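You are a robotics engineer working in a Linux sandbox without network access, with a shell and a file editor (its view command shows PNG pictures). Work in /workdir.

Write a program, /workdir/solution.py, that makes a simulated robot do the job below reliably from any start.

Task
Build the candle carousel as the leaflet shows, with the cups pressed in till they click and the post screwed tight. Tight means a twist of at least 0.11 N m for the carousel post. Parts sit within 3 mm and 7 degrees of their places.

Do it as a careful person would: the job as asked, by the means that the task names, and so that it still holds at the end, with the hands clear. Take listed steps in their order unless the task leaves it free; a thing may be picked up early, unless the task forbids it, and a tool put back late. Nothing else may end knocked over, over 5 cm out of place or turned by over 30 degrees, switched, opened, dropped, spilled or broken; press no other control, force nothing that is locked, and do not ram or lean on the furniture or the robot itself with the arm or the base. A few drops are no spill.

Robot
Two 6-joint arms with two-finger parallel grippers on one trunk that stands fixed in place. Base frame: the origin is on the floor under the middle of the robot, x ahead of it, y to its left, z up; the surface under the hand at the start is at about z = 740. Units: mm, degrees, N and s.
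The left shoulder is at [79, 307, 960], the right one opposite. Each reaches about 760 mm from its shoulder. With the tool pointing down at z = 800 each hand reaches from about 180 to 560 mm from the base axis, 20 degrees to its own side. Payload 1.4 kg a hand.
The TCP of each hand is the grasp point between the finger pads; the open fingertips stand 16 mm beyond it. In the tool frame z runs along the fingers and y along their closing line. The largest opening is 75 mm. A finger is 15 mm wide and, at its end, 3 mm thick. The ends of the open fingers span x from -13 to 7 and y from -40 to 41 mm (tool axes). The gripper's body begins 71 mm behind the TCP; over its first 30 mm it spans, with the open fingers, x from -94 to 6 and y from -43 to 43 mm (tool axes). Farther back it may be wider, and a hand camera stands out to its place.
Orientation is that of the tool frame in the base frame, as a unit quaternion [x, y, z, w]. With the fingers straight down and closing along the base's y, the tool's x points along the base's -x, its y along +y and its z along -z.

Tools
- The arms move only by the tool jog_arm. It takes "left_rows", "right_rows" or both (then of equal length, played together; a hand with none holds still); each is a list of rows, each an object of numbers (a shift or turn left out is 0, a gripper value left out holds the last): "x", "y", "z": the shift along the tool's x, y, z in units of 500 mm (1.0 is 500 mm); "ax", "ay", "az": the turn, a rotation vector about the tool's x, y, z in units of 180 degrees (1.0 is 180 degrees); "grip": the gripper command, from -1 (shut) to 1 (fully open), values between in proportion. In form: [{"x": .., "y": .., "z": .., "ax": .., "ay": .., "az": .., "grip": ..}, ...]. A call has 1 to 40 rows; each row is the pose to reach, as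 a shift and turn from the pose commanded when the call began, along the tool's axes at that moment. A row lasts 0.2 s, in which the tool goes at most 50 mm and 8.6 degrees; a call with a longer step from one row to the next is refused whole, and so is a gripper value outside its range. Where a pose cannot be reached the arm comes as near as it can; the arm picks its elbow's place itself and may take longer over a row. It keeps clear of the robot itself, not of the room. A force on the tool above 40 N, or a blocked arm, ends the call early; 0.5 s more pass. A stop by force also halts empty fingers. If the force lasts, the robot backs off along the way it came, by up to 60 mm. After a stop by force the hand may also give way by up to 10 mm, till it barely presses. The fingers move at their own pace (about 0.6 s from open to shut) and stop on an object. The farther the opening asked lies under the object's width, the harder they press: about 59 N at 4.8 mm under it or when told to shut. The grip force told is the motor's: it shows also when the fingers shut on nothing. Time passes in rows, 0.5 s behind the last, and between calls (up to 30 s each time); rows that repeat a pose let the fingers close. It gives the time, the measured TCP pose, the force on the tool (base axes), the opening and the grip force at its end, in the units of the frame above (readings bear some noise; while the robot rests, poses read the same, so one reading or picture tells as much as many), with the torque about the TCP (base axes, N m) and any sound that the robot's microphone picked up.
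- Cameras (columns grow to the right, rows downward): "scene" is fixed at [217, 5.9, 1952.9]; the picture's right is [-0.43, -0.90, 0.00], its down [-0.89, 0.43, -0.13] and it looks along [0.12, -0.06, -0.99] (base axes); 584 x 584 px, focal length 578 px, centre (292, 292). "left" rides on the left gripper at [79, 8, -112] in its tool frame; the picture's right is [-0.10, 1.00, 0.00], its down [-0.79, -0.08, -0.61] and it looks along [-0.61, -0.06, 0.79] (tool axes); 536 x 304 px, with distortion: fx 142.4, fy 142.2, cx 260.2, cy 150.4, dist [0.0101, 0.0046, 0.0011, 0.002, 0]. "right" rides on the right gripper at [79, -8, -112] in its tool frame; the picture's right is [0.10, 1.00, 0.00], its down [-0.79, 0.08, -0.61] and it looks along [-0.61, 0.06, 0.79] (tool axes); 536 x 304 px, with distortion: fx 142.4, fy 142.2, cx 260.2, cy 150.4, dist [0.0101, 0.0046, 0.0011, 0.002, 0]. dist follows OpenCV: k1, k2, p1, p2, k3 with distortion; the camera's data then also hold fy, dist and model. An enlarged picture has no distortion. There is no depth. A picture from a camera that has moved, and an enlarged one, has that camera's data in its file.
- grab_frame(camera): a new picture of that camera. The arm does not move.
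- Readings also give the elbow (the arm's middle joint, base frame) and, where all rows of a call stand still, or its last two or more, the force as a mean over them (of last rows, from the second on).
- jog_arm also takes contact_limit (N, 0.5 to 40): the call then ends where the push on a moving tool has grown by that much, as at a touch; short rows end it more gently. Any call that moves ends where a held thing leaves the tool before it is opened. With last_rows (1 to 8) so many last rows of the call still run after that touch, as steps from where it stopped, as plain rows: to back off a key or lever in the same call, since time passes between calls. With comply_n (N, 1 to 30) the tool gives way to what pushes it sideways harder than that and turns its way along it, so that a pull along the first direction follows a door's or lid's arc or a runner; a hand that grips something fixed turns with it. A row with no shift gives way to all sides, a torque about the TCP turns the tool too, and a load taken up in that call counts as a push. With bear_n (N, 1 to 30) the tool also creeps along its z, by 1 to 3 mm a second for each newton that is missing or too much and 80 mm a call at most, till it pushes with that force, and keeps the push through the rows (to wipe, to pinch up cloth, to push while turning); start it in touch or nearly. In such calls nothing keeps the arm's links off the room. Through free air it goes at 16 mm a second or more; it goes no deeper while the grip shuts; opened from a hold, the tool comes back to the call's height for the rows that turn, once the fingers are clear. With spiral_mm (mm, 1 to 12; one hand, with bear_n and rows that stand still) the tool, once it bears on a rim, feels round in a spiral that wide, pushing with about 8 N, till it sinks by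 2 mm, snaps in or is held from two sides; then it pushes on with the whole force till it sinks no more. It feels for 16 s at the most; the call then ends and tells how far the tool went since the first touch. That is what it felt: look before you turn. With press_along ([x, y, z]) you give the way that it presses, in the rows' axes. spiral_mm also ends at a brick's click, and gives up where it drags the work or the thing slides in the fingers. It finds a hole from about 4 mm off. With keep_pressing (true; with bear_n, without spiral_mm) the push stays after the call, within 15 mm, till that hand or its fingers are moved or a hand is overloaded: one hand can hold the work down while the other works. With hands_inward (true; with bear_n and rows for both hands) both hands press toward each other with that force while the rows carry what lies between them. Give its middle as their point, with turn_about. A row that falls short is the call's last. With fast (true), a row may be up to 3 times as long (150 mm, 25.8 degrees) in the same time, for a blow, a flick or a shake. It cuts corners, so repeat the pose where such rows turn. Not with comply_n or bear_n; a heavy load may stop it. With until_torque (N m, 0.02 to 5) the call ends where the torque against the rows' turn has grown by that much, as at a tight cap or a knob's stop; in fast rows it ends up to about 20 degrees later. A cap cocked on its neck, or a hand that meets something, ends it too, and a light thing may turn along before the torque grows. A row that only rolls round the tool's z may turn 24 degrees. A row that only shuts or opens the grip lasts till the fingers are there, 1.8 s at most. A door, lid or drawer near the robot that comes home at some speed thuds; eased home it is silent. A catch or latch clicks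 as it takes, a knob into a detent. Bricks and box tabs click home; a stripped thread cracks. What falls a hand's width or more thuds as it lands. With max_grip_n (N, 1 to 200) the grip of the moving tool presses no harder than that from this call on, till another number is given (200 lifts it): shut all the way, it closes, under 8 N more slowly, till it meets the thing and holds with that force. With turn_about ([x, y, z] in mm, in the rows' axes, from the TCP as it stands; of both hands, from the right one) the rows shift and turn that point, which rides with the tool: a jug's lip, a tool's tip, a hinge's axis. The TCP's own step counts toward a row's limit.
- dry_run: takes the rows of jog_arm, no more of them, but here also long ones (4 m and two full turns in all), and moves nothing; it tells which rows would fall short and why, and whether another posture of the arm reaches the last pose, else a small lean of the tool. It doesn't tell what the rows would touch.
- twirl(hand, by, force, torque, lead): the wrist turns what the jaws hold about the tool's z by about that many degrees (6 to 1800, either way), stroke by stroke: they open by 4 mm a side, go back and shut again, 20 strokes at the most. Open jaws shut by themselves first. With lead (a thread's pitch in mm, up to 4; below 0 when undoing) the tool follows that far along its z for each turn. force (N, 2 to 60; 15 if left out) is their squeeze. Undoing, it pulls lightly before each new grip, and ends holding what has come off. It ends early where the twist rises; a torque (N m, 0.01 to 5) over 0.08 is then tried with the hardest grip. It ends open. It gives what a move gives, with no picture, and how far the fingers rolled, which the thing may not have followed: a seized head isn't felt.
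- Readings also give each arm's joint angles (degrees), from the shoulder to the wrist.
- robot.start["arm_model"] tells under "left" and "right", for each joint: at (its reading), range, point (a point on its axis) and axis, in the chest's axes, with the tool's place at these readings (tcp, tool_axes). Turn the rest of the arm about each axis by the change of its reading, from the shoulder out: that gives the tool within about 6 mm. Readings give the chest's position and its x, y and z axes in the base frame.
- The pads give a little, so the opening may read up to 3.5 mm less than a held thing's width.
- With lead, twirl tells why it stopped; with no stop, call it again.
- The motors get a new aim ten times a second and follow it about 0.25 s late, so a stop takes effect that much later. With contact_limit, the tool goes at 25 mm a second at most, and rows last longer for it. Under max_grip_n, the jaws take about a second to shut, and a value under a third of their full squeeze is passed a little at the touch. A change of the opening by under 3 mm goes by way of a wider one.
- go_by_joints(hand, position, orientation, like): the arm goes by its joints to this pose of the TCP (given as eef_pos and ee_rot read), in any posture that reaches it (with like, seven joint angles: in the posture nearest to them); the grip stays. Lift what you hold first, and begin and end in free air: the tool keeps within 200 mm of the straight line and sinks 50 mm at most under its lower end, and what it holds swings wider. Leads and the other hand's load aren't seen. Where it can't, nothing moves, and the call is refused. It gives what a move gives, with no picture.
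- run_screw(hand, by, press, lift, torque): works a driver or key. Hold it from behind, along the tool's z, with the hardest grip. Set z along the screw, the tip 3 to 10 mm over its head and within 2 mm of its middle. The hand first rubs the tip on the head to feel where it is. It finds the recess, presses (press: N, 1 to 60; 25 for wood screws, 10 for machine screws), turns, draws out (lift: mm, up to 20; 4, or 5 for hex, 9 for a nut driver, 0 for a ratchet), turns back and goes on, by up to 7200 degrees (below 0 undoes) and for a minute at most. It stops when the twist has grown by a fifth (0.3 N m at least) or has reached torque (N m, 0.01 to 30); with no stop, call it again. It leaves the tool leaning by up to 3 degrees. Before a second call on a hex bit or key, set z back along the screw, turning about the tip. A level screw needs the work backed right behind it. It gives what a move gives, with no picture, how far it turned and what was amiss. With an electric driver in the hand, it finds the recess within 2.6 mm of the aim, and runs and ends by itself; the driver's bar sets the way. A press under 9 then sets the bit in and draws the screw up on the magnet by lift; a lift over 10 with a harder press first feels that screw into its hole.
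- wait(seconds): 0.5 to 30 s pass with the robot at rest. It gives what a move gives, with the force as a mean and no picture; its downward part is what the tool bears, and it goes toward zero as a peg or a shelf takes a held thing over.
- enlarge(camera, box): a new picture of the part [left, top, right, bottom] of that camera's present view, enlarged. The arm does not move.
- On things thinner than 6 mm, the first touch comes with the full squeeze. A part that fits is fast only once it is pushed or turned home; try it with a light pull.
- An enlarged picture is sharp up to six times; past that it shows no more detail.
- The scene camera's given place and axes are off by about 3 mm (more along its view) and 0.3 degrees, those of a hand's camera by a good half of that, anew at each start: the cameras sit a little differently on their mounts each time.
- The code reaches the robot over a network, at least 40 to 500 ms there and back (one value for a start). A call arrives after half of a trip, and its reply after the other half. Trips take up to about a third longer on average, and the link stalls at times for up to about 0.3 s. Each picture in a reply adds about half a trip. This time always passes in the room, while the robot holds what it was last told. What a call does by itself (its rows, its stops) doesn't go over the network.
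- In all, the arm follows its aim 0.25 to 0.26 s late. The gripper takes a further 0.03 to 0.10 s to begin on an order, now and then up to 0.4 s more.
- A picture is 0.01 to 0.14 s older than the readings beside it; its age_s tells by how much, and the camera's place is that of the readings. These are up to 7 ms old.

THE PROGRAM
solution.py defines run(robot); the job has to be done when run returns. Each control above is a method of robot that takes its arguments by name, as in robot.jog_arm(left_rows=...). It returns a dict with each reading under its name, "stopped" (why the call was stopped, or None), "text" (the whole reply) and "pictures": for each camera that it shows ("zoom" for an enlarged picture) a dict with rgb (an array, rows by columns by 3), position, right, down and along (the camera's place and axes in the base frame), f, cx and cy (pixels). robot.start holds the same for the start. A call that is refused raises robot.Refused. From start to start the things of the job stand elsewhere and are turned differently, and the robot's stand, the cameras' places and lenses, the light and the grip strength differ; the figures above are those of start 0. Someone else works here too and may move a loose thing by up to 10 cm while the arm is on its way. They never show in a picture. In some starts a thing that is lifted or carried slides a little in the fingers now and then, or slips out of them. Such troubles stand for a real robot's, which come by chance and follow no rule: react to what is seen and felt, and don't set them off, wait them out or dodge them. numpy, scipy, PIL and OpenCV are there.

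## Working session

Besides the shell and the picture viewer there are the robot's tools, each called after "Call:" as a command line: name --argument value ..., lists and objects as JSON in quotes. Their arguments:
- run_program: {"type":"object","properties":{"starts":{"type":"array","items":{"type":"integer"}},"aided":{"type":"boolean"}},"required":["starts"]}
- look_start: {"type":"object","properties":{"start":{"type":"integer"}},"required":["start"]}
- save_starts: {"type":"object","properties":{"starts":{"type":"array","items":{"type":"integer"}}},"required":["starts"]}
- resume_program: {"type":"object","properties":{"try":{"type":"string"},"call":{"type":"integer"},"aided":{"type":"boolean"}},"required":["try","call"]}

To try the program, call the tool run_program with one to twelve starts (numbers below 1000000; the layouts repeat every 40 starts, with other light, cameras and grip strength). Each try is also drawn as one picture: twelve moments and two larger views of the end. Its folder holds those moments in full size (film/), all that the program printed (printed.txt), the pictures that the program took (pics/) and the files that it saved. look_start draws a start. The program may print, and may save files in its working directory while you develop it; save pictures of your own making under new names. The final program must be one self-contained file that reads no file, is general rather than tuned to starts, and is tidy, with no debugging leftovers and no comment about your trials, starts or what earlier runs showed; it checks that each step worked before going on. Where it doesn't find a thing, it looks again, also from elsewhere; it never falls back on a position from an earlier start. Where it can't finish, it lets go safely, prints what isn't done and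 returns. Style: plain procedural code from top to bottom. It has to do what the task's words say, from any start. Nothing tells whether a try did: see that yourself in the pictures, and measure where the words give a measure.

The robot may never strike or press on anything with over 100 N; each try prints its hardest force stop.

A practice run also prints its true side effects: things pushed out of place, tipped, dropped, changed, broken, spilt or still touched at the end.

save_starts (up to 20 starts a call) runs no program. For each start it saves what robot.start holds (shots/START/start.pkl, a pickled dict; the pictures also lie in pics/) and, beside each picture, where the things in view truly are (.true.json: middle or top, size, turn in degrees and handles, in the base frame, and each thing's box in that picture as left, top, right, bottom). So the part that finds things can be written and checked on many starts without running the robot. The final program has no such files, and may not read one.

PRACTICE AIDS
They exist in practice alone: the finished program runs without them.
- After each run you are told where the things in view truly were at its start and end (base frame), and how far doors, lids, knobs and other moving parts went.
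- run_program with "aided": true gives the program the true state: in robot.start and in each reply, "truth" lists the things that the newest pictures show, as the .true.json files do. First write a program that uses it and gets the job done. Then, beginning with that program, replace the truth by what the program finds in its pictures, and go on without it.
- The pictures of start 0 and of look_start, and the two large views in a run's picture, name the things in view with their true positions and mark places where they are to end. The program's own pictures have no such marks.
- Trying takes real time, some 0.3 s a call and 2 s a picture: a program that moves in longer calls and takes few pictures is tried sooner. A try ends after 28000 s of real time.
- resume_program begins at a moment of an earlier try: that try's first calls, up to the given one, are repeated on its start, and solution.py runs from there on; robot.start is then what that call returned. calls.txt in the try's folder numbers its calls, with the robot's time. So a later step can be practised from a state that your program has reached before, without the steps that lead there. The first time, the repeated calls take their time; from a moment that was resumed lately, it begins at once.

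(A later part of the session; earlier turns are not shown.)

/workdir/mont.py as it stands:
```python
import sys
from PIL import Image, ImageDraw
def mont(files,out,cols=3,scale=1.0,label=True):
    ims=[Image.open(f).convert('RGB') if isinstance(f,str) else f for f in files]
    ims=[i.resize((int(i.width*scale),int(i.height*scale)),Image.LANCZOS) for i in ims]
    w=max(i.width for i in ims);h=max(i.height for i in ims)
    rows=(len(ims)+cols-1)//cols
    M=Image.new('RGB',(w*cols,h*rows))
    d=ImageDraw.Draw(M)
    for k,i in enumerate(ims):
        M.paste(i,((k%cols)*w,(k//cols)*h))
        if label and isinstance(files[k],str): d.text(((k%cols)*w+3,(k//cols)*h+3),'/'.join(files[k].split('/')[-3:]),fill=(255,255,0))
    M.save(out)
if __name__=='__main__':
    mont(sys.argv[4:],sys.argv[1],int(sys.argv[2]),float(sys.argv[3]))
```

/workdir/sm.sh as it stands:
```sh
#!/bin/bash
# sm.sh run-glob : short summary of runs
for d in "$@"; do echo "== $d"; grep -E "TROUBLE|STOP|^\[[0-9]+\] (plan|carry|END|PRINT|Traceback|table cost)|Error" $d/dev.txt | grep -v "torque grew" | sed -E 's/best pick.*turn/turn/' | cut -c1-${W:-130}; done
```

Call:
run_program --starts '[0,1,2,4,5,8,12,14,15,16]'

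```text
start 0: the program ran to its end; ended at 887 s after 396 calls; force stops 0; side effects: none; picture: runs/034_start0/film.png
truly, at the start (base frame, mm): carousel base middle [369.0, -172.0, 756.0], turned 15.0 degrees; small red candle middle [451.0, 220.0, 788.0], turned -109.0 degrees; small red candle middle [438.0, 182.0, 788.0], turned -109.0 degrees; small red candle middle [425.0, 145.0, 788.0], turned -109.0 degrees; small red candle middle [413.0, 107.0, 788.0], turned -109.0 degrees; rotor hub middle [326.0, -535.0, 762.0], turned -116.0 degrees; rotor vane middle [504.0, -337.0, 770.0], turned 0.0 degrees; rotor vane middle [423.0, -615.0, 750.0], turned 62.0 degrees; rotor vane middle [554.0, -455.0, 750.0], turned -167.0 degrees; rotor vane middle [611.0, -288.0, 750.0], turned 26.0 degrees; rotor vane middle [366.0, -365.0, 750.0], turned 78.0 degrees; rotor vane middle [573.0, -609.0, 750.0], turned -29.0 degrees; candle cup middle [284.0, 120.0, 754.0], turned -8.0 degrees; candle cup middle [606.0, -103.0, 754.0], turned -114.0 degrees; candle cup middle [645.0, 92.0, 754.0], turned 111.0 degrees; candle cup middle [589.0, -170.0, 754.0], turned 166.0 degrees
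truly, at the end (base frame, mm): carousel base middle [324.0, -81.0, 756.0], turned 47.0 degrees; small red candle middle [451.0, 220.0, 788.0], turned -109.0 degrees; small red candle middle [438.0, 182.0, 788.0], turned -109.0 degrees; small red candle middle [425.0, 145.0, 788.0], turned -109.0 degrees; small red candle middle [412.0, 107.0, 788.0], turned -109.0 degrees; rotor hub middle [326.0, -535.0, 762.0], turned -116.0 degrees; rotor vane middle [504.0, -337.0, 770.0], turned 0.0 degrees; rotor vane middle [423.0, -615.0, 750.0], turned 62.0 degrees; rotor vane middle [554.0, -455.0, 750.0], turned -167.0 degrees; rotor vane middle [611.0, -288.0, 750.0], turned 26.0 degrees; rotor vane middle [366.0, -365.0, 750.0], turned 78.0 degrees; rotor vane middle [573.0, -609.0, 750.0], turned -29.0 degrees; candle cup middle [322.0, -19.0, 768.0], turned -87.0 degrees; candle cup middle [262.0, -83.0, 768.0], turned 76.0 degrees; candle cup middle [320.0, 39.0, 754.0], turned 42.0 degrees; candle cup middle [326.0, -143.0, 768.0], turned 47.0 degrees
Not built in: 1 x cup, 4 x candle, 1 x hub, 6 x vane (no way was found to take the cup to its place).

start 1: the program ran to its end; ended at 2418 s after 1146 calls; force stops 0; side effects: none; picture: runs/034_start1/film.png
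truly, at the start (base frame, mm): carousel base middle [519.0, -109.0, 756.0], turned -90.0 degrees; small red candle middle [529.0, 286.0, 788.0], turned -86.0 degrees; small red candle middle [532.0, 246.0, 788.0], turned -86.0 degrees; small red candle middle [534.0, 206.0, 788.0], turned -86.0 degrees; small red candle middle [537.0, 166.0, 788.0], turned -86.0 degrees; rotor hub middle [355.0, -152.0, 762.0], turned 81.0 degrees; rotor vane middle [587.0, -273.0, 750.0], turned 140.0 degrees; rotor vane middle [629.0, -374.0, 750.0], turned 122.0 degrees; rotor vane middle [564.0, -581.0, 750.0], turned -125.0 degrees; rotor vane middle [460.0, -531.0, 750.0], turned 75.0 degrees; rotor vane middle [444.0, -402.0, 750.0], turned 164.0 degrees; rotor vane middle [366.0, -468.0, 750.0], turned 179.0 degrees; candle cup middle [412.0, 120.0, 754.0], turned 161.0 degrees; candle cup middle [545.0, 40.0, 754.0], turned 89.0 degrees; candle cup middle [660.0, 207.0, 754.0], turned -144.0 degrees; candle cup middle [661.0, 53.0, 754.0], turned -143.0 degrees
truly, at the end (base frame, mm): carousel base middle [369.0, 0.0, 756.0], turned -59.0 degrees; small red candle middle [384.0, 60.0, 807.0], turned -87.0 degrees; small red candle middle [355.0, -60.0, 807.0], turned 151.0 degrees; small red candle middle [309.0, 15.0, 807.0], turned -132.0 degrees; small red candle middle [430.0, -14.0, 807.0], turned -119.0 degrees; rotor hub middle [370.0, 0.0, 946.0], turned 74.0 degrees; rotor vane middle [352.0, -62.0, 945.0], turned -106.0 degrees; rotor vane middle [325.0, 47.0, 945.0], turned 134.0 degrees; rotor vane middle [414.0, -47.0, 944.0], turned -46.0 degrees; rotor vane middle [433.0, 15.0, 944.0], turned 14.0 degrees; rotor vane middle [307.0, -15.0, 945.0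], turned -166.0 degrees; rotor vane middle [388.0, 62.0, 945.0], turned 74.0 degrees; candle cup middle [384.0, 60.0, 768.0], turned -2.0 degrees; candle cup middle [309.0, 15.0, 768.0], turned -134.0 degrees; candle cup middle [430.0, -15.0, 768.0], turned 94.0 degrees; candle cup middle [355.0, -60.0, 768.0], turned 115.0 degrees
Not built in: 1 x candle (no way was found to take the candle to its place).

start 2: the program ran to its end; ended at 1937 s after 922 calls; force stops 0; side effects: none; picture: runs/034_start2/film.png
truly, at the start (base frame, mm): carousel base middle [533.0, -10.0, 756.0], turned 138.0 degrees; small red candle middle [570.0, 358.0, 788.0], turned -88.0 degrees; small red candle middle [571.0, 318.0, 788.0], turned -88.0 degrees; small red candle middle [573.0, 278.0, 788.0], turned -88.0 degrees; small red candle middle [574.0, 238.0, 788.0], turned -88.0 degrees; rotor hub middle [382.0, -216.0, 762.0], turned -94.0 degrees; rotor vane middle [612.0, -206.0, 750.0], turned 78.0 degrees; rotor vane middle [590.0, -409.0, 750.0], turned 87.0 degrees; rotor vane middle [362.0, -114.0, 750.0], turned -98.0 degrees; rotor vane middle [572.0, -328.0, 770.0], turned 6.0 degrees; rotor vane middle [427.0, -419.0, 750.0], turned 139.0 degrees; rotor vane middle [468.0, -305.0, 750.0], turned 76.0 degrees; candle cup middle [370.0, 196.0, 754.0], turned 149.0 degrees; candle cup middle [336.0, 302.0, 754.0], turned -107.0 degrees; candle cup middle [483.0, 331.0, 754.0], turned 146.0 degrees; candle cup middle [342.0, 407.0, 754.0], turned -126.0 degrees
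truly, at the end (base frame, mm): carousel base middle [376.0, 59.0, 756.0], turned 5.0 degrees; small red candle middle [424.0, 19.0, 807.0], turned -101.0 degrees; small red candle middle [336.0, 11.0, 807.0], turned -146.0 degrees; small red candle middle [329.0, 99.0, 807.0], turned 79.0 degrees; small red candle middle [416.0, 107.0, 807.0], turned 50.0 degrees; rotor hub middle [377.0, 59.0, 946.0], turned 83.0 degrees; rotor vane middle [317.0, 33.0, 945.0], turned -157.0 degrees; rotor vane middle [429.0, 21.0, 944.0], turned -37.0 degrees; rotor vane middle [369.0, -5.0, 945.0], turned -97.0 degrees; rotor vane middle [384.0, 123.0, 945.0], turned 83.0 degrees; rotor vane middle [436.0, 85.0, 945.0], turned 23.0 degrees; rotor vane middle [325.0, 98.0, 945.0], turned 143.0 degrees; candle cup middle [416.0, 106.0, 768.0], turned 154.0 degrees; candle cup middle [336.0, 11.0, 768.0], turned -175.0 degrees; candle cup middle [424.0, 19.0, 768.0], turned 18.0 degrees; candle cup middle [329.0, 99.0, 768.0], turned -75.0 degrees
The carousel is built.

start 4: the program ran to its end; ended at 2092 s after 1060 calls; force stops 0; side effects: none; picture: runs/034_start4/film.png
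truly, at the start (base frame, mm): carousel base middle [407.0, -97.0, 756.0], turned -149.0 degrees; small red candle middle [443.0, 262.0, 788.0], turned -102.0 degrees; small red candle middle [435.0, 223.0, 788.0], turned -102.0 degrees; small red candle middle [427.0, 184.0, 788.0], turned -102.0 degrees; small red candle middle [419.0, 145.0, 788.0], turned -102.0 degrees; rotor hub middle [258.0, -343.0, 762.0], turned -159.0 degrees; rotor vane middle [290.0, -470.0, 750.0], turned -137.0 degrees; rotor vane middle [203.0, -10.0, 750.0], turned 106.0 degrees; rotor vane middle [479.0, -313.0, 750.0], turned 160.0 degrees; rotor vane middle [377.0, -630.0, 750.0], turned -94.0 degrees; rotor vane middle [481.0, -424.0, 750.0], turned 77.0 degrees; rotor vane middle [404.0, -541.0, 770.0], turned -3.0 degrees; candle cup middle [275.0, 188.0, 754.0], turned 147.0 degrees; candle cup middle [523.0, 263.0, 754.0], turned -32.0 degrees; candle cup middle [432.0, 396.0, 754.0], turned -126.0 degrees; candle cup middle [242.0, -214.0, 754.0], turned 119.0 degrees
truly, at the end (base frame, mm): carousel base middle [385.0, -45.0, 756.0], turned -147.0 degrees; small red candle middle [446.0, -57.0, 807.0], turned -84.0 degrees; small red candle middle [372.0, -106.0, 807.0], turned 109.0 degrees; small red candle middle [324.0, -33.0, 807.0], turned 139.0 degrees; small red candle middle [397.0, 16.0, 807.0], turned -58.0 degrees; rotor hub middle [385.0, -45.0, 946.0], turned -175.0 degrees; rotor vane middle [348.0, 8.0, 944.0], turned 125.0 degrees; rotor vane middle [203.0, -10.0, 750.0], turned 106.0 degrees; rotor vane middle [357.0, -104.0, 946.0], turned -115.0 degrees; rotor vane middle [449.0, -40.0, 944.0], turned 5.0 degrees; rotor vane middle [320.0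, -51.0, 945.0], turned -175.0 degrees; rotor vane middle [413.0, 13.0, 944.0], turned 65.0 degrees; candle cup middle [397.0, 16.0, 768.0], turned -149.0 degrees; candle cup middle [324.0, -33.0, 768.0], turned -164.0 degrees; candle cup middle [372.0, -106.0, 768.0], turned 56.0 degrees; candle cup middle [445.0, -58.0, 768.0], turned 99.0 degrees
Not built in: 1 x vane (something is in the way of the left hand).

start 5: the program ran to its end; ended at 1789 s after 1062 calls; force stops 0; side effects: none; picture: runs/034_start5/film.png
truly, at the start (base frame, mm): carousel base middle [475.0, -22.0, 756.0], turned 97.0 degrees; small red candle middle [554.0, 312.0, 788.0], turned -105.0 degrees; small red candle middle [544.0, 273.0, 788.0], turned -105.0 degrees; small red candle middle [533.0, 234.0, 788.0], turned -105.0 degrees; small red candle middle [523.0, 196.0, 788.0], turned -105.0 degrees; rotor hub middle [432.0, -245.0, 762.0], turned 88.0 degrees; rotor vane middle [428.0, -368.0, 750.0], turned -57.0 degrees; rotor vane middle [658.0, -44.0, 750.0], turned -53.0 degrees; rotor vane middle [619.0, -243.0, 750.0], turned -127.0 degrees; rotor vane middle [552.0, -375.0, 770.0], turned 0.0 degrees; rotor vane middle [435.0, -451.0, 750.0], turned 141.0 degrees; rotor vane middle [586.0, -526.0, 750.0], turned -111.0 degrees; candle cup middle [630.0, 309.0, 754.0], turned 133.0 degrees; candle cup middle [423.0, 365.0, 754.0], turned 5.0 degrees; candle cup middle [590.0, 386.0, 754.0], turned 32.0 degrees; candle cup middle [333.0, 98.0, 754.0], turned -122.0 degrees
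truly, at the end (base frame, mm): carousel base middle [372.0, -33.0, 756.0], turned -156.0 degrees; small red candle middle [430.0, -55.0, 807.0], turned -140.0 degrees; small red candle middle [350.0, -91.0, 807.0], turned -155.0 degrees; small red candle middle [314.0, -11.0, 807.0], turned -111.0 degrees; small red candle middle [394.0, 25.0, 807.0], turned -50.0 degrees; rotor hub middle [372.0, -33.0, 946.0], turned 10.0 degrees; rotor vane middle [436.0, -22.0, 945.0], turned 10.0 degrees; rotor vane middle [330.0, 17.0, 945.0], turned 130.0 degrees; rotor vane middle [394.0, 28.0, 945.0], turned 69.0 degrees; rotor vane middle [413.0, -83.0, 945.0], turned -50.0 degrees; rotor vane middle [349.0, -94.0, 945.0], turned -110.0 degrees; rotor vane middle [308.0, -44.0, 944.0], turned -170.0 degrees; candle cup middle [350.0, -91.0, 768.0], turned 115.0 degrees; candle cup middle [430.0, -55.0, 768.0], turned -47.0 degrees; candle cup middle [314.0, -11.0, 768.0], turned 143.0 degrees; candle cup middle [394.0, 25.0, 768.0], turned -83.0 degrees
The carousel is built.

start 8: the program ran to its end; ended at 2264 s after 1108 calls; force stops 0; side effects: none; picture: runs/034_start8/film.png
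truly, at the start (base frame, mm): carousel base middle [448.0, -1.0, 756.0], turned -89.0 degrees; small red candle middle [488.0, 333.0, 788.0], turned -92.0 degrees; small red candle middle [486.0, 293.0, 788.0], turned -92.0 degrees; small red candle middle [484.0, 253.0, 788.0], turned -92.0 degrees; small red candle middle [482.0, 213.0, 788.0], turned -92.0 degrees; rotor hub middle [269.0, -196.0, 762.0], turned 163.0 degrees; rotor vane middle [352.0, -408.0, 750.0], turned -64.0 degrees; rotor vane middle [440.0, -196.0, 763.0], turned -160.0 degrees; rotor vane middle [563.0, -145.0, 750.0], turned -43.0 degrees; rotor vane middle [539.0, -334.0, 750.0], turned -127.0 degrees; rotor vane middle [551.0, -410.0, 750.0], turned -4.0 degrees; rotor vane middle [280.0, -77.0, 750.0], turned 67.0 degrees; candle cup middle [388.0, 279.0, 754.0], turned -83.0 degrees; candle cup middle [376.0, 140.0, 754.0], turned 111.0 degrees; candle cup middle [429.0, 482.0, 754.0], turned 28.0 degrees; candle cup middle [576.0, 258.0, 754.0], turned 88.0 degrees
truly, at the end (base frame, mm): carousel base middle [282.0, 108.0, 756.0], turned -85.0 degrees; small red candle middle [234.0, 147.0, 807.0], turned -11.0 degrees; small red candle middle [330.0, 69.0, 807.0], turned -160.0 degrees; small red candle middle [322.0, 156.0, 807.0], turned -101.0 degrees; small red candle middle [243.0, 61.0, 807.0], turned -146.0 degrees; rotor hub middle [282.0, 108.0, 946.0], turned -80.0 degrees; rotor vane middle [271.0, 172.0, 945.0], turned 100.0 degrees; rotor vane middle [343.0, 86.0, 945.0], turned -19.0 degrees; rotor vane middle [233.0, 66.0, 945.0], turned -140.0 degrees; rotor vane middle [222.0, 130.0, 945.0], turned 160.0 degrees; rotor vane middle [332.0, 150.0, 945.0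], turned 40.0 degrees; rotor vane middle [294.0, 44.0, 945.0], turned -80.0 degrees; candle cup middle [243.0, 60.0, 768.0], turned -171.0 degrees; candle cup middle [322.0, 156.0, 768.0], turned 147.0 degrees; candle cup middle [330.0, 68.0, 768.0], turned -54.0 degrees; carousel post middle [282.0, 108.0, 859.0], turned -115.0 degrees
The carousel is built.

start 12: the program ran to its end; ended at 1949 s after 941 calls; force stops 0; side effects: none; picture: runs/034_start12/film.png
truly, at the start (base frame, mm): carousel base middle [389.0, 17.0, 756.0], turned -172.0 degrees; small red candle middle [510.0, 360.0, 788.0], turned -90.0 degrees; small red candle middle [510.0, 320.0, 788.0], turned -90.0 degrees; small red candle middle [510.0, 280.0, 788.0], turned -90.0 degrees; small red candle middle [510.0, 240.0, 788.0], turned -90.0 degrees; rotor hub middle [363.0, -231.0, 762.0], turned -165.0 degrees; rotor vane middle [607.0, -44.0, 750.0], turned 38.0 degrees; rotor vane middle [393.0, -458.0, 750.0], turned -90.0 degrees; rotor vane middle [569.0, -166.0, 750.0], turned 82.0 degrees; rotor vane middle [508.0, -306.0, 753.0], turned 101.0 degrees; rotor vane middle [607.0, -270.0, 750.0], turned -9.0 degrees; rotor vane middle [530.0, -423.0, 750.0], turned 102.0 degrees; candle cup middle [545.0, 86.0, 754.0], turned 109.0 degrees; candle cup middle [591.0, 395.0, 754.0], turned -97.0 degrees; candle cup middle [387.0, 367.0, 754.0], turned 92.0 degrees; candle cup middle [669.0, 260.0, 754.0], turned 59.0 degrees
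truly, at the end (base frame, mm): carousel base middle [316.0, 5.0, 756.0], turned 176.0 degrees; small red candle middle [275.0, 53.0, 807.0], turned -124.0 degrees; small red candle middle [356.0, -41.0, 807.0], turned -168.0 degrees; small red candle middle [270.0, -35.0, 807.0], turned -124.0 degrees; small red candle middle [363.0, 46.0, 807.0], turned -48.0 degrees; rotor hub middle [316.0, 5.0, 946.0], turned 143.0 degrees; rotor vane middle [256.0, -20.0, 944.0], turned -157.0 degrees; rotor vane middle [367.0, -34.0, 945.0], turned -37.0 degrees; rotor vane middle [264.0, 44.0, 945.0], turned 143.0 degrees; rotor vane middle [324.0, 69.0, 945.0], turned 83.0 degrees; rotor vane middle [376.0, 30.0, 945.0], turned 23.0 degrees; rotor vane middle [308.0, -59.0, 944.0], turned -97.0 degrees; candle cup middle [363.0, 46.0, 768.0], turned -119.0 degrees; candle cup middle [357.0, -41.0, 768.0], turned 9.0 degrees; candle cup middle [269.0, -35.0, 768.0], turned -4.0 degrees; candle cup middle [275.0, 52.0, 768.0], turned -33.0 degrees
The carousel is built.

start 14: the program ran to its end; ended at 810 s after 392 calls; force stops 0; side effects: none; picture: runs/034_start14/film.png
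truly, at the start (base frame, mm): carousel base middle [414.0, 33.0, 756.0], turned -74.0 degrees; small red candle middle [562.0, 373.0, 788.0], turned -96.0 degrees; small red candle middle [557.0, 334.0, 788.0], turned -96.0 degrees; small red candle middle [553.0, 294.0, 788.0], turned -96.0 degrees; small red candle middle [549.0, 254.0, 788.0], turned -96.0 degrees; rotor hub middle [372.0, -218.0, 762.0], turned 162.0 degrees; rotor vane middle [613.0, -212.0, 751.0], turned 119.0 degrees; rotor vane middle [394.0, -417.0, 750.0], turned -169.0 degrees; rotor vane middle [623.0, -67.0, 750.0], turned -35.0 degrees; rotor vane middle [637.0, -418.0, 750.0], turned -95.0 degrees; rotor vane middle [420.0, -334.0, 750.0], turned -33.0 degrees; rotor vane middle [485.0, -456.0, 750.0], turned -98.0 degrees; candle cup middle [362.0, 345.0, 754.0], turned -110.0 degrees; candle cup middle [384.0, 226.0, 754.0], turned -111.0 degrees; candle cup middle [725.0, 259.0, 754.0], turned 122.0 degrees; candle cup middle [450.0, 434.0, 754.0], turned 74.0 degrees
truly, at the end (base frame, mm): carousel base middle [378.0, 28.0, 756.0], turned -71.0 degrees; small red candle middle [561.0, 373.0, 788.0], turned -96.0 degrees; small red candle middle [557.0, 334.0, 788.0], turned -96.0 degrees; small red candle middle [553.0, 294.0, 788.0], turned -96.0 degrees; small red candle middle [548.0, 254.0, 788.0], turned -96.0 degrees; rotor hub middle [372.0, -218.0, 762.0], turned 162.0 degrees; rotor vane middle [613.0, -212.0, 751.0], turned 119.0 degrees; rotor vane middle [394.0, -417.0, 750.0], turned -169.0 degrees; rotor vane middle [623.0, -67.0, 750.0], turned -35.0 degrees; rotor vane middle [637.0, -418.0, 750.0], turned -95.0 degrees; rotor vane middle [420.0, -334.0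, 750.0], turned -33.0 degrees; rotor vane middle [485.0, -456.0, 750.0], turned -98.0 degrees; candle cup middle [406.0, 83.0, 768.0], turned -118.0 degrees; candle cup middle [351.0, -28.0, 768.0], turned -154.0 degrees; candle cup middle [725.0, 259.0, 754.0], turned 122.0 degrees; candle cup middle [434.0, 0.0, 768.0], turned 2.0 degrees
Not built in: 1 x cup, 4 x candle, 1 x hub, 6 x vane (a cup lies where it cannot be taken).

start 15: the program ran to its end; ended at 3644 s after 1663 calls; force stops 0; side effects: carousel vane is still touched; picture: runs/034_start15/film.png
truly, at the start (base frame, mm): carousel base middle [405.0, -68.0, 756.0], turned 7.0 degrees; small red candle middle [325.0, 257.0, 788.0], turned -80.0 degrees; small red candle middle [332.0, 218.0, 788.0], turned -80.0 degrees; small red candle middle [339.0, 179.0, 788.0], turned -80.0 degrees; small red candle middle [347.0, 139.0, 788.0], turned -80.0 degrees; rotor hub middle [209.0, -241.0, 762.0], turned -24.0 degrees; rotor vane middle [227.0, -411.0, 750.0], turned 144.0 degrees; rotor vane middle [509.0, -376.0, 750.0], turned -67.0 degrees; rotor vane middle [364.0, -235.0, 750.0], turned 48.0 degrees; rotor vane middle [343.0, -582.0, 750.0], turned -5.0 degrees; rotor vane middle [251.0, -488.0, 750.0], turned -171.0 degrees; rotor vane middle [500.0, -494.0, 750.0], turned -64.0 degrees; candle cup middle [174.0, 369.0, 754.0], turned 0.0 degrees; candle cup middle [223.0, 285.0, 754.0], turned 85.0 degrees; candle cup middle [241.0, 156.0, 754.0], turned 77.0 degrees; candle cup middle [190.0, 3.0, 754.0], turned 92.0 degrees
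truly, at the end (base frame, mm): carousel base middle [298.0, -62.0, 756.0], turned 3.0 degrees; small red candle middle [252.0, -21.0, 807.0], turned -27.0 degrees; small red candle middle [344.0, -104.0, 807.0], turned -131.0 degrees; small red candle middle [256.0, -108.0, 807.0], turned -145.0 degrees; small red candle middle [340.0, -16.0, 807.0], turned -56.0 degrees; rotor hub middle [298.0, -63.0, 946.0], turned 135.0 degrees; rotor vane middle [314.0, 0.0, 945.0], turned 75.0 degrees; rotor vane middle [360.0, -46.0, 945.0], turned 15.0 degrees; rotor vane middle [252.0, -17.0, 945.0], turned 135.0 degrees; rotor vane middle [359.0, 368.0, 799.0], turned -60.0 degrees; rotor vane middle [343.0, -109.0, 944.0], turned -45.0 degrees; rotor vane middle [281.0, -125.0, 945.0], turned -105.0 degrees; candle cup middle [339.0, -16.0, 768.0], turned 18.0 degrees; candle cup middle [344.0, -104.0, 768.0], turned 85.0 degrees; candle cup middle [256.0, -108.0, 768.0], turned 79.0 degrees; candle cup middle [252.0, -21.0, 768.0], turned 141.0 degrees
Not built in: 1 x vane (the vane does not show between the fingers).

start 16: the program ran to its end; ended at 2044 s after 982 calls; force stops 0; side effects: none; picture: runs/034_start16/film.png
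truly, at the start (base frame, mm): carousel base middle [358.0, 5.0, 756.0], turned 91.0 degrees; small red candle middle [427.0, 338.0, 788.0], turned -88.0 degrees; small red candle middle [429.0, 298.0, 788.0], turned -88.0 degrees; small red candle middle [430.0, 258.0, 788.0], turned -88.0 degrees; small red candle middle [431.0, 218.0, 788.0], turned -88.0 degrees; rotor hub middle [230.0, -296.0, 762.0], turned -93.0 degrees; rotor vane middle [253.0, -398.0, 750.0], turned -17.0 degrees; rotor vane middle [353.0, -555.0, 750.0], turned -153.0 degrees; rotor vane middle [408.0, -399.0, 750.0], turned -121.0 degrees; rotor vane middle [489.0, -394.0, 750.0], turned 48.0 degrees; rotor vane middle [509.0, -319.0, 750.0], turned -29.0 degrees; rotor vane middle [379.0, -466.0, 770.0], turned -4.0 degrees; candle cup middle [274.0, 242.0, 754.0], turned 135.0 degrees; candle cup middle [490.0, 78.0, 754.0], turned 32.0 degrees; candle cup middle [188.0, 193.0, 754.0], turned -176.0 degrees; candle cup middle [251.0, -155.0, 754.0], turned 53.0 degrees
truly, at the end (base frame, mm): carousel base middle [360.0, 3.0, 756.0], turned 92.0 degrees; small red candle middle [315.0, 45.0, 807.0], turned 124.0 degrees; small red candle middle [405.0, -39.0, 807.0], turned -161.0 degrees; small red candle middle [403.0, 48.0, 807.0], turned -86.0 degrees; small red candle middle [318.0, -42.0, 807.0], turned -147.0 degrees; rotor hub middle [360.0, 2.0, 946.0], turned -164.0 degrees; rotor vane middle [376.0, 65.0, 945.0], turned 76.0 degrees; rotor vane middle [344.0, -61.0, 944.0], turned -104.0 degrees; rotor vane middle [314.0, 47.0, 945.0], turned 136.0 degrees; rotor vane middle [422.0, 20.0, 945.0], turned 16.0 degrees; rotor vane middle [298.0, -16.0, 945.0], turned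 -164.0 degrees; rotor vane middle [407.0, -43.0, 944.0], turned -44.0 degrees; candle cup middle [402.0, 48.0, 768.0], turned 167.0 degrees; candle cup middle [318.0, -43.0, 768.0], turned 59.0 degrees; candle cup middle [315.0, 45.0, 768.0], turned 70.0 degrees; candle cup middle [405.0, -40.0, 768.0], turned 24.0 degrees
The carousel is built.
```

```bash
cd /workdir; cp -r src old/src_034; for s in 0 14 4; do W=150 ./sm.sh runs/034_start$s | cut -c1-150 | uniq -f1 | tail -22; done; grep -h END runs/034_start*/dev.txt
```

```text
== runs/034_start0
[65] carry right [ 367.82 -175.52] [320. -80.] 180.0
[88] plan post left 7 pick 6 onward 7 finish 7 turn 0.0 tilts 19 20
[227] plan cup right 5 pick 2 onward 3 finish 3 turn 0.0 tilts 1 0
[261] plan cup right 3 pick 16 onward 7 finish 7 turn 0.0 tilts 20 20
[294] plan cup right 2 pick 20 onward 11 finish 11 turn 0.0 tilts 31 30
[323] plan cup left 9 pick 38 onward 68 finish 71 turn 0 tilts 40 40
[335] TROUBLE the cup does not show between the fingers 
[337] STOP jog_arm stopped in row 1 (left hand): the held thing left the tool; the commanded pose is now the measured one
[337] TROUBLE the left arm was stopped: stopped in row 1 (left hand): the held thing left the tool; the commanded pose is now the measured one 
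[342] plan cup left 8 pick 47 onward 49 finish inf turn 0 tilts 30 30
[354] table cost 24.0 [240.  60. 752.] -60.0 0.0
[363] plan cup right 5 pick 7 onward 3 finish 3 turn 0.0 tilts 1 0
[367] TROUBLE the cup is not where it was seen 
[379] TROUBLE no way was found to take the cup to its place 
[396] PRINT Not built in: 1 x cup, 4 x candle, 1 x hub, 6 x vane (no way was found to take the cup to its place).
[396] END real 1145 s cpu 104 s rss 250
== runs/034_start14
[65] carry left [417.98  27.13] [380.  20.] 180.0
[95] plan post left 31 pick 8 onward 10 finish 10 turn 0.0 tilts 23 30
[101] TROUBLE the post is not where it was seen 
[106] plan post left 31 pick 12 onward 10 finish 10 turn 0.0 tilts 20 30
[266] plan cup left 5 pick 0 onward 4 finish 4 turn 0.0 tilts 0 0
[331] plan cup left 6 pick 1 onward 5 finish 5 turn 0.0 tilts 10 10
[366] TROUBLE a cup lies where it cannot be taken 
[392] PRINT Not built in: 1 x cup, 4 x candle, 1 x hub, 6 x vane (a cup lies where it cannot be taken).
[392] END real 1054 s cpu 100 s rss 288
[877] plan vane right 52 pick 11 onward 52 finish 52 turn 45.0 tilts 21 55
[892] plan vane right 52 pick 10 onward 42 finish 42 turn 0.0 tilts 21 55
[921] plan vane left 91 pick 27 onward 121 finish inf turn 0 tilts 10 77
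[933] TROUBLE something is in the way of the left hand 
[939] plan vane left 91 pick 35 onward 121 finish inf turn 0 tilts 11 77
[948] TROUBLE something is in the way of the left hand 
[954] plan vane left 91 pick 44 onward 121 finish inf turn 0 tilts 10 77
[963] TROUBLE something is in the way of the left hand 
[969] plan vane left 91 pick 26 onward 121 finish inf turn 0 tilts 10 77
[978] TROUBLE something is in the way of the left hand 
[984] plan vane left 91 pick 43 onward 121 finish inf turn 0 tilts 10 77
[993] TROUBLE something is in the way of the left hand 
[999] plan vane left 91 pick 59 onward 121 finish inf turn 0 tilts 11 77
[1008] TROUBLE something is in the way of the left hand 
[1014] plan vane left 91 pick 46 onward 121 finish inf turn 0 tilts 10 77
[1023] TROUBLE something is in the way of the left hand 
[1032] plan vane left 91 pick 32 onward 121 finish inf turn 0 tilts 10 77
[1040] TROUBLE something is in the way of the left hand 
[1046] plan vane left 91 pick 67 onward 121 finish inf turn 0 tilts 11 77
[1055] TROUBLE something is in the way of the left hand 
[1060] PRINT Not built in: 1 x vane (something is in the way of the left hand).
[1060] END real 2754 s cpu 399 s rss 372
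[396] END real 1145 s cpu 104 s rss 250
[1146] END real 2865 s cpu 298 s rss 357
[941] END real 2655 s cpu 292 s rss 371
[392] END real 1054 s cpu 100 s rss 288
[1663] END real 5051 s cpu 750 s rss 391
[982] END real 2785 s cpu 357 s rss 371
[922] END real 2587 s cpu 257 s rss 371
[1060] END real 2754 s cpu 399 s rss 372
[1062] END real 2492 s cpu 323 s rss 372
[1108] END real 2936 s cpu 364 s rss 378
```

```bash
cd /workdir && awk -F'[][]' '$2>=323' runs/034_start0/dev.txt | grep -v "TEXT\|CHECKPOINT" | cut -c1-190 | head -50; ls runs/034_start0/ov/*.png | tail -22 | xargs -n1 basename | tr '\n' ' '
```

```text
[323] recognise cup pic 323 [635.  95. 749.] q 0.83 (array([641.4,  94.4, 748.5]), array([ 2., -0.,  0.])) t1002
[323] plan cup left 9 pick 38 onward 68 finish 71 best pick 38 best finish 3 turn 0 tilts 40 40
[326] see cup q 0.89 at [641.3  95.  746.5] [ 1.7 -0.1  0. ] d [-0.1  0.6 -0. ] rot 0.2
[329] see cup q 0.87 at [641.2  95.  745.9] [ 1.6 -0.1  0. ] d [-0.1  0.1 -0.6] rot 0.1
[335] load cup q 0.36 first 0.34 change [-0. -0.  0.  0.  0.  0.] w 0.0
[335] TROUBLE the cup does not show between the fingers 
[337] STOP jog_arm stopped in row 1 (left hand): the held thing left the tool; the commanded pose is now the measured one
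[337] TROUBLE the left arm was stopped: stopped in row 1 (left hand): the held thing left the tool; the commanded pose is now the measured one 
[340] recognise cup pic 340 [636.  96. 754.] q 0.87 (array([634.4,  97.3, 749.1]), array([ 1., -0.,  0.])) t1028
[342] recognise cup pic 342 [634.  97. 749.] q 0.86 (array([635.2,  99.7, 749. ]), array([ 2., -0.,  0.])) t1029
[342] plan cup left 8 pick 47 onward 49 finish inf best pick 47 best finish 3 turn 0 tilts 30 30
[345] see cup q 0.83 at [634.5  99.5 747.1] [ 1.8 -0.   0.1] d [-0.8 -0.2  0.1] rot 0.3
[350] see cup q 0.86 at [633.2  96.5 746.1] [ 1.7 -0.   0.1] d [-1.3 -3.1 -0.9] rot 0.0
[354] load cup q 0.88 first 0.88 change [-1.   0.1 -0.5 -0.1 -0.3  0.2] w 19.9
[354] seat costs [inf]
[354] table cost 24.0 [240.  60. 752.] -60.0 0.0
[356] load cup q 0.89 first 0.89 change [ 0.1 -0.  -0.3  0.  -0.  -0. ] w 19.9
[363] recognise cup pic 363 [237.  64. 754.] q 0.84 (array([234.7,  67.4, 754.2]), array([-61.,   0.,  -1.])) t1072
[363] plan cup right 5 pick 7 onward 3 finish 3 best pick 7 best finish 3 turn 0.0 tilts 1 0
[367] see cup q 0.07 at [225.5  66.9 752.2] [-60.8   0.    0. ] d [-9.2 -0.4 -0. ] rot 1.1
[367] TROUBLE the cup is not where it was seen 
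[371] recognise cup pic 371 [235.  67. 754.] q 0.08 (array([217.6,  68.9, 754.4]), array([-111.,   65., -180.])) t1090
[374] recognise cup pic 374 [235.  67. 754.] q 0.06 (array([208.7,  68.3, 755. ]), array([-62.,   0.,  -2.])) t1098
[377] recognise cup pic 377 [235.  67. 754.] q 0.82 (array([312.4,  38.4, 752. ]), array([179.,  -3., 179.])) t1105
[379] recognise cup pic 379 [312.  38. 752.] q 0.86 (array([314.1,  39.8, 748.8]), array([179.,   0., 176.])) t1109
[379] TROUBLE no way was found to take the cup to its place 
[382] recognise cup pic 382 [314.  40. 749.] q 0.83 (array([314.3,  38.6, 748.5]), array([-180.,   -2.,  178.])) t1116
[382] TROUBLE no way was found to take the cup to its place 
[385] recognise cup pic 385 [314.  39. 748.] q 0.82 (array([314.7,  38.7, 748.6]), array([-179.,   -2.,  178.])) t1121
[385] TROUBLE no way was found to take the cup to its place 
[388] recognise cup pic 388 [315.  39. 749.] q 0.84 (array([314.6,  38.5, 748.4]), array([179.,  -2., 178.])) t1128
[388] TROUBLE no way was found to take the cup to its place 
[391] recognise cup pic 391 [315.  39. 748.] q 0.85 (array([314.6,  39.3, 748.5]), array([-180.,   -2.,  178.])) t1133
[391] TROUBLE no way was found to take the cup to its place 
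[394] recognise cup pic 394 [315.  39. 748.] q 0.85 (array([314.6,  38.9, 748.6]), array([-180.,   -2.,  178.])) t1139
[394] TROUBLE no way was found to take the cup to its place 
[396] PRINT Not built in: 1 x cup, 4 x candle, 1 x hub, 6 x vane (no way was found to take the cup to its place).
[396] END real 1145 s cpu 104 s rss 250
0315_136_base.png 0323_137_cup.png 0326_138_cup.png 0329_139_cup.png 0335_140_load.png 0340_141_cup.png 0342_142_cup.png 0345_143_cup.png 0350_144_cup.png 0354_145_load.png 0356_146_load.png 0363_147_cup.png 0367_148_cup.png 0371_149_cup.png 0374_150_cup.png 0377_151_cup.png 0379_152_cup.png 0382_153_cup.png 0385_154_cup.png 0388_155_cup.png 0391_156_cup.png 0394_157_cup.png 
```

```bash
cd /workdir && awk -F'[][]' '$2>=355' runs/034_start14/dev.txt | grep -v "TEXT\|CHECKPOINT" | cut -c1-190 | head -12; grep "THING\|table" runs/034_start14/dev.txt | cut -c1-150; awk -F'[][]' '$2>=921 && $2<=950' runs/034_start4/dev.txt | grep -v "CHECKPOINT" | cut -c1-190 | head -30
```

```text
[355] see base q 0.97 at [383.2  21.9 760.9] [62.3  0.2 -0.2] d [ 0.3 -0.2  0. ] rot 0.1
[357] see base q 0.94 at [383.5  22.  761. ] [62.3  0.2 -0.1] d [0.3 0.1 0.1] rot 0.1
[361] pushed cup 14.0 gap 6.9 height nan clicks 1 [-2.7, 1.8, 9.7]
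[366] recognise cup pic 366 [726. 256. 758.] q 0.92 (array([734.6, 253.5, 754.8]), array([ 5., -1.,  0.])) t1011
[366] TROUBLE a cup lies where it cannot be taken 
[369] recognise cup pic 369 [735. 254. 755.] q 0.92 (array([734.3, 252.3, 755.1]), array([ 5., -1.,  0.])) t1016
[369] TROUBLE a cup lies where it cannot be taken 
[372] recognise cup pic 372 [734. 252. 755.] q 0.92 (array([734.3, 255.3, 755. ]), array([ 6., -1.,  0.])) t1022
[372] TROUBLE a cup lies where it cannot be taken 
[375] recognise cup pic 375 [734. 255. 755.] q 0.91 (array([734.2, 255.4, 754.8]), array([ 5., -1.,  0.])) t1027
[375] TROUBLE a cup lies where it cannot be taken 
[378] recognise cup pic 378 [734. 255. 755.] q 0.90 (array([734. , 254.6, 754.4]), array([ 5., -1.,  0.])) t1031
[63] THING base [418.   27.1 756.2] [61.  0.  0.] done 
[63] THING leaflet [847.9 -14.8 872.5] [2. 0. 0.]  
[63] THING candle rack [567.2 342.4 752.8] [83. -1. -0.]  
[63] THING vane rack [ 530.1 -329.5  751.4] [86. -1. -0.]  
[63] THING hub [ 370.2 -229.1  759. ] [101.  -0.  -0.]  
[63] THING cup [369.  343.9 755. ] [-2. -0. -0.]  
[63] THING cup [388.4 227.5 757.2] [-1.  1.  0.]  
[63] THING cup [456.9 430.1 756.3] [-2.  1. -1.]  
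[63] THING cup [726.3 256.4 758.2] [ 0. -1. -0.]  
[63] THING vane [ 482.7 -469.4  746.2] [-99.  -5. -75.]  
[63] THING vane [ 389.8 -427.7  747. ] [-171.   -5.  -76.]  
[63] THING vane [ 415.9 -326.5  749.1] [-34.  -4. -76.]  
[63] THING vane [ 614.3 -225.6  747.6] [119.   7. 146.]  
[63] THING vane [ 639.4 -435.7  741.4] [-97.  -6. -75.]  
[63] THING vane [625.  -81.3 745.7] [-35.  -4. -75.]  
[63] THING post [576.9 426.  844.8] [83. -1. -0.]  
[63] THING candle [556.4 252.7 783.2] [83. -1. -0.]  
[63] THING candle [561.1 292.5 783.5] [83. -1. -0.]  
[63] THING candle [565.9 332.2 783.9] [83. -1. -0.]  
[63] THING candle [570.6 371.9 784.3] [83. -1. -0.]  
[63] table [ 170. -652. 1060.  612.]
[921] recognise vane pic 921 [195.  -7. 751.] q 0.95 (array([197.5,  -8. , 751.8]), array([107.,  -5., -75.])) t2189
[921] plan vane left 91 pick 27 onward 121 finish inf best pick 27 best finish 20 turn 0 tilts 10 77
[923] route 120 5
[924] TEXT jog_arm left hand out of reach, approached as far as the arm can: row 30 (row 30: the arm would meet the robot's body; short by 22.0 mm and 4.0 degrees)
[925] see vane q 0.98 at [211.4 -35.3 747.8] [107.   -4.  -75.1] d [-0.4  1.5 -0.1] rot 0.7
[927] TEXT jog_arm left hand out of reach, approached as far as the arm can: row 1 (row 1: the arm would meet the robot's body; short by 7.0 mm and 1.0 degrees)
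[928] TEXT jog_arm left hand out of reach, approached as far as the arm can: row 2 (row 2: the arm would meet the robot's body; short by 11.0 mm and 0.0 degrees)
[929] TEXT jog_arm left hand out of reach, approached as far as the arm can: row 1 (row 1: the arm would meet the robot's body; short by 7.0 mm and 0.0 degrees)
[930] TEXT jog_arm left hand out of reach, approached as far as the arm can: row 1 (row 1: the arm would meet the robot's body; short by 6.0 mm and 0.0 degrees)
[931] see vane q 0.97 at [210.9 -35.6 747.9] [106.9  -3.8 -75.1] d [-0.5 -0.2  0.1] rot 0.2
[932] TEXT jog_arm left hand out of reach, approached as far as the arm can: row 1 (row 1: the arm would meet the robot's body; short by 7.0 mm and 0.0 degrees)
[933] TROUBLE something is in the way of the left hand 
[936] route 300 9
[939] recognise vane pic 939 [197.  -7. 751.] q 0.96 (array([198. ,  -8.3, 751.7]), array([107.,  -5., -75.])) t2256
[939] plan vane left 91 pick 35 onward 121 finish inf best pick 35 best finish 20 turn 0 tilts 11 77
[941] route 150 7
[942] TEXT jog_arm left hand out of reach, approached as far as the arm can: row 28 (row 28: the arm would meet the robot's body; short by 14.0 mm and 0.0 degrees)
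[943] see vane q 0.96 at [209.7 -35.8 748.2] [106.8  -4.1 -75.2] d [-2.5  1.3  0.5] rot 0.9
[944] TEXT jog_arm left hand out of reach, approached as far as the arm can: row 1 (row 1: the arm would meet the robot's body; short by 7.0 mm and 0.0 degrees)
[945] TEXT jog_arm left hand out of reach, approached as far as the arm can: row 1 (row 1: the arm would meet the robot's body; short by 6.0 mm and 0.0 degrees)
[946] TEXT jog_arm left hand out of reach, approached as far as the arm can: row 1 (row 1: the arm would meet the robot's body; short by 6.0 mm and 0.0 degrees)
[947] TEXT jog_arm left hand out of reach, approached as far as the arm can: row 1 (row 1: the arm would meet the robot's body; short by 8.0 mm and 0.0 degrees)
[948] TROUBLE something is in the way of the left hand 
```

```bash
cd /workdir && python mont.py /tmp/m.png 3 0.8 runs/034_start0/ov/{0329_139_cup,0335_140_load,0363_147_cup,0377_151_cup,0379_152_cup,0382_153_cup}.png; python tr.py 2>&1 | head -5; cat tr.py; ls runs/034_start0 | grep -v "^cp"
```

```text
import json,sys
for s in sys.argv[1:]:
    T={}
    for c in ['scene','left','right']:
        for t in json.load(open(f'shots/{s}/pics/000_{c}.true.json'))['things']:
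            T[(t['name'],tuple(t['centre']))]=t
    print('start',s, json.load(open(f'shots/{s}/pics/000_scene.json'))['position'])
    by={}
    for k,t in T.items(): by.setdefault(t['name'],[]).append(t)
    for n,l in by.items():
        print('  ',n,l[0]['size'],' '.join('(%d,%d,%d y%d t%d)'%(*t['centre'],t['yaw'],t['tilt']) for t in l))
calls.txt
dev.txt
film
film.png
moves.pkl
ov
pics
printed.txt
solution.py
```

View /tmp/m.png

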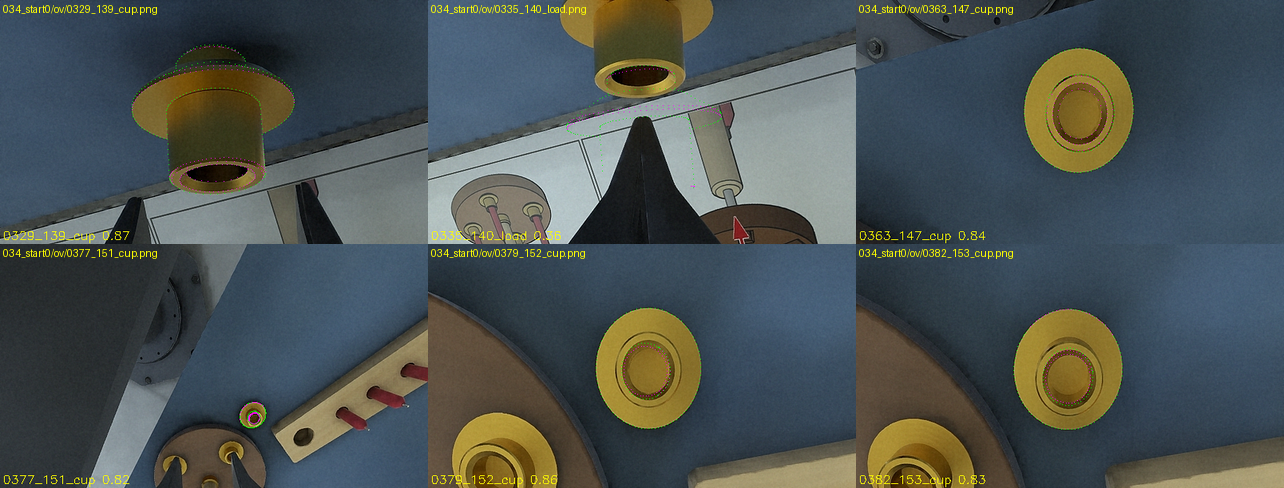

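```bash
cd /workdir && W=170 ./sm.sh runs/034_start15 | cut -c1-170 | uniq -f1 | head -90
```

```text
== runs/034_start15
[72] carry right [406.74 -63.35] [300. -60.] 180.0
[95] plan post left 3 pick 6 onward 7 finish 7 turn 0.0 tilts 18 20
[324] plan cup right 3 pick 4 onward 7 finish 7 turn 0.0 tilts 20 20
[357] plan cup left 5 pick 1 onward 4 finish 4 turn 0.0 tilts 1 0
[385] plan cup left 3 pick 4 onward 10 finish 10 turn 0.0 tilts 20 20
[429] plan cup left 2 pick 14 onward 13 finish 13 turn 0.0 tilts 31 30
[458] plan candle left 5 pick 0 onward 1 finish 1 turn 0.0 tilts 2 0
[485] plan candle left 5 pick 0 onward 3 finish 3 turn 0.0 tilts 1 0
[525] plan candle left 6 pick 1 onward 4 finish 4 turn 0.0 tilts 10 10
[557] plan candle left 3 pick 3 onward 7 finish 7 turn 0.0 tilts 20 20
[586] plan hub right 3 pick 3 onward 9 finish 9 turn 0.0 tilts 21 20
[624] plan vane right 53 pick 18 onward 37 finish 37 turn 0.0 tilts 28 48
[661] plan vane right 52 pick 11 onward 52 finish 52 turn 75.0 tilts 21 55
[675] plan vane right 52 pick 11 onward 41 finish 41 turn 0.0 tilts 21 55
[710] plan vane right 41 pick 2 onward 86 finish inf turn 0 tilts 5 77
[722] table cost 66.0 [448.53 -30.13 748.2 ] 60.0 77.0
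[731] plan vane left 52 pick 9 onward 51 finish 51 turn -45.0 tilts 21 55
[746] plan vane left 52 pick 9 onward 41 finish 41 turn 0.0 tilts 21 55
[780] plan vane right 10 pick 1 onward 89 finish 176 turn 0 tilts 5 75
[792] table cost 64.0 [431.85 -15.71 746.2 ] 20.0 77.0
[801] plan vane left 52 pick 10 onward 51 finish 51 turn 60.0 tilts 21 55
[817] plan vane left 52 pick 9 onward 41 finish 41 turn 0.0 tilts 21 55
[850] plan vane right 10 pick 2 onward 89 finish 176 turn 0 tilts 4 75
[862] table cost 64.0 [431.85 -15.71 746.2 ] 20.0 77.0
[871] plan vane left 52 pick 9 onward 51 finish 51 turn 60.0 tilts 21 55
[887] plan vane right 9 pick 3 onward 93 finish 146 turn 0 tilts 9 67
[899] table cost 68.0 [ 331.66 -246.07  746.2 ] 160.0 77.0
[909] plan vane right 52 pick 13 onward 53 finish 53 turn 105.0 tilts 21 55
[924] plan vane right 52 pick 13 onward 50 finish 50 turn 15.0 tilts 21 55
[938] plan vane right 52 pick 11 onward 41 finish 41 turn 0.0 tilts 21 55
[964] plan vane right 40 pick 2 onward 104 finish inf turn 0 tilts 11 77
[975] table cost 83.0 [ 208.34 -493.93  748.2 ] -20.0 77.0
[976] STOP jog_arm stopped in row 8 (right hand): the held thing left the tool; the commanded pose is now the measured one
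[976] TROUBLE the right arm was stopped: stopped in row 8 (right hand): the held thing left the tool; the commanded pose is now the measured one 
[985] plan vane right 67 pick 15 onward 170 finish inf turn 0 tilts 35 110
[997] table cost 146.0 [267.64 116.32 747.  ] -140.0 90.0
[1009] plan vane left 31 pick 11 onward 155 finish inf turn 0 tilts 18 75
[1021] table cost 133.0 [480.39  24.79 747.  ] -120.0 90.0
[1032] plan vane left 25 pick 23 onward 160 finish inf turn 0 tilts 26 120
[1045] table cost 135.0 [359.13 404.39 747.  ] -40.0 90.0
[1054] plan vane left 32 pick 16 onward 116 finish inf turn 0 tilts 24 67
[1064] table cost 91.0 [346.29 478.83 752.3 ] -140.0 28.0
[1079] plan vane left 21 pick 4 onward 198 finish inf turn 0 tilts 10 150
[1089] table cost 173.0 [377.58 411.34 758.5 ] -80.0 144.0
[1099] plan vane left 25 pick 23 onward 160 finish inf turn 0 tilts 25 120
[1109] table cost 175.0 [377.58 411.34 758.5 ] -80.0 144.0
[1118] plan vane left 25 pick 12 onward 160 finish inf turn 0 tilts 26 120
[1128] table cost 135.0 [359.13 404.39 747.  ] -40.0 90.0
[1137] plan vane left 33 pick 48 onward 112 finish inf turn 0 tilts 31 60
[1148] table cost 87.0 [346.29 478.83 752.3 ] -140.0 28.0
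[1158] plan vane left 23 pick 16 onward 199 finish inf turn 0 tilts 12 135
[1169] table cost 174.0 [478.29  25.56 758.5 ] -120.0 144.0
[1179] plan vane left 25 pick 14 onward 160 finish inf turn 0 tilts 26 120
[1192] table cost 135.0 [359.13 404.39 747.  ] -40.0 90.0
[1201] plan vane left 30 pick 5 onward 153 finish inf turn 0 tilts 11 82
[1213] table cost 128.0 [368.73 410.06 747.  ] -60.0 90.0
[1222] plan vane left 25 pick 30 onward 158 finish inf turn 0 tilts 26 120
[1233] table cost 133.0 [339.13 404.39 747.  ] -40.0 90.0
[1242] plan vane left 32 pick 43 onward 114 finish inf turn 0 tilts 24 67
[1252] table cost 89.0 [318.26 486.69 752.3 ] -120.0 28.0
[1262] plan vane left 23 pick 19 onward 199 finish inf turn 0 tilts 12 135
[1274] table cost 174.0 [377.58 411.34 758.5 ] -80.0 144.0
[1283] plan vane left 22 pick 12 onward 198 finish inf turn 0 tilts 8 142
[1295] table cost 173.0 [377.58 411.34 758.5 ] -80.0 144.0
[1304] plan vane left 25 pick 25 onward 160 finish inf turn 0 tilts 26 120
[1315] table cost 135.0 [359.13 404.39 747.  ] -40.0 90.0
[1324] plan vane left 47 pick 11 onward 162 finish inf turn 0 tilts 20 90
[1336] table cost 137.0 [470.68  30.27 747.  ] -100.0 90.0
[1346] plan vane left 30 pick 6 onward 153 finish inf turn 0 tilts 11 82
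[1358] table cost 128.0 [368.73 410.06 747.  ] -60.0 90.0
[1367] plan vane left 27 pick 39 onward 153 finish inf turn 0 tilts 40 105
[1378] table cost 128.0 [348.73 410.06 747.  ] -60.0 90.0
[1387] plan vane left 18 pick 7 onward 203 finish inf turn 0 tilts 29 173
[1400] table cost 178.0 [357.58 411.34 758.5 ] -80.0 144.0
[1411] plan vane left 27 pick 95 onward 153 finish inf turn 0 tilts 40 105
[1423] table cost 128.0 [348.73 410.06 747.  ] -60.0 90.0
[1432] plan vane left 32 pick 16 onward 114 finish inf turn 0 tilts 23 67
[1442] table cost 89.0 [318.26 486.69 752.3 ] -120.0 28.0
[1451] plan vane left 73 pick 38 onward 205 finish inf turn 0 tilts 13 155
[1463] table cost 180.0 [408.35 366.43 758.5 ] 160.0 144.0
[1472] plan vane left 70 pick 36 onward 204 finish inf turn 0 tilts 15 132
[1483] table cost 179.0 [301.71 434.44 758.5 ] 60.0 144.0
[1492] plan vane left 69 pick 50 onward 188 finish inf turn 0 tilts 23 125
[1503] table cost 163.0 [411.66 374.73 747.  ] 180.0 90.0
[1512] plan vane left 29 pick 38 onward 153 finish inf turn 0 tilts 9 90
[1524] table cost 128.0 [368.73 410.06 747.  ] -60.0 90.0
[1533] plan vane left 18 pick 32 onward 203 finish inf turn 0 tilts 29 173
[1545] table cost 178.0 [357.58 411.34 758.5 ] -80.0 144.0
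[1554] plan vane left 20 pick 14 onward 198 finish inf turn 0 tilts 15 158
```

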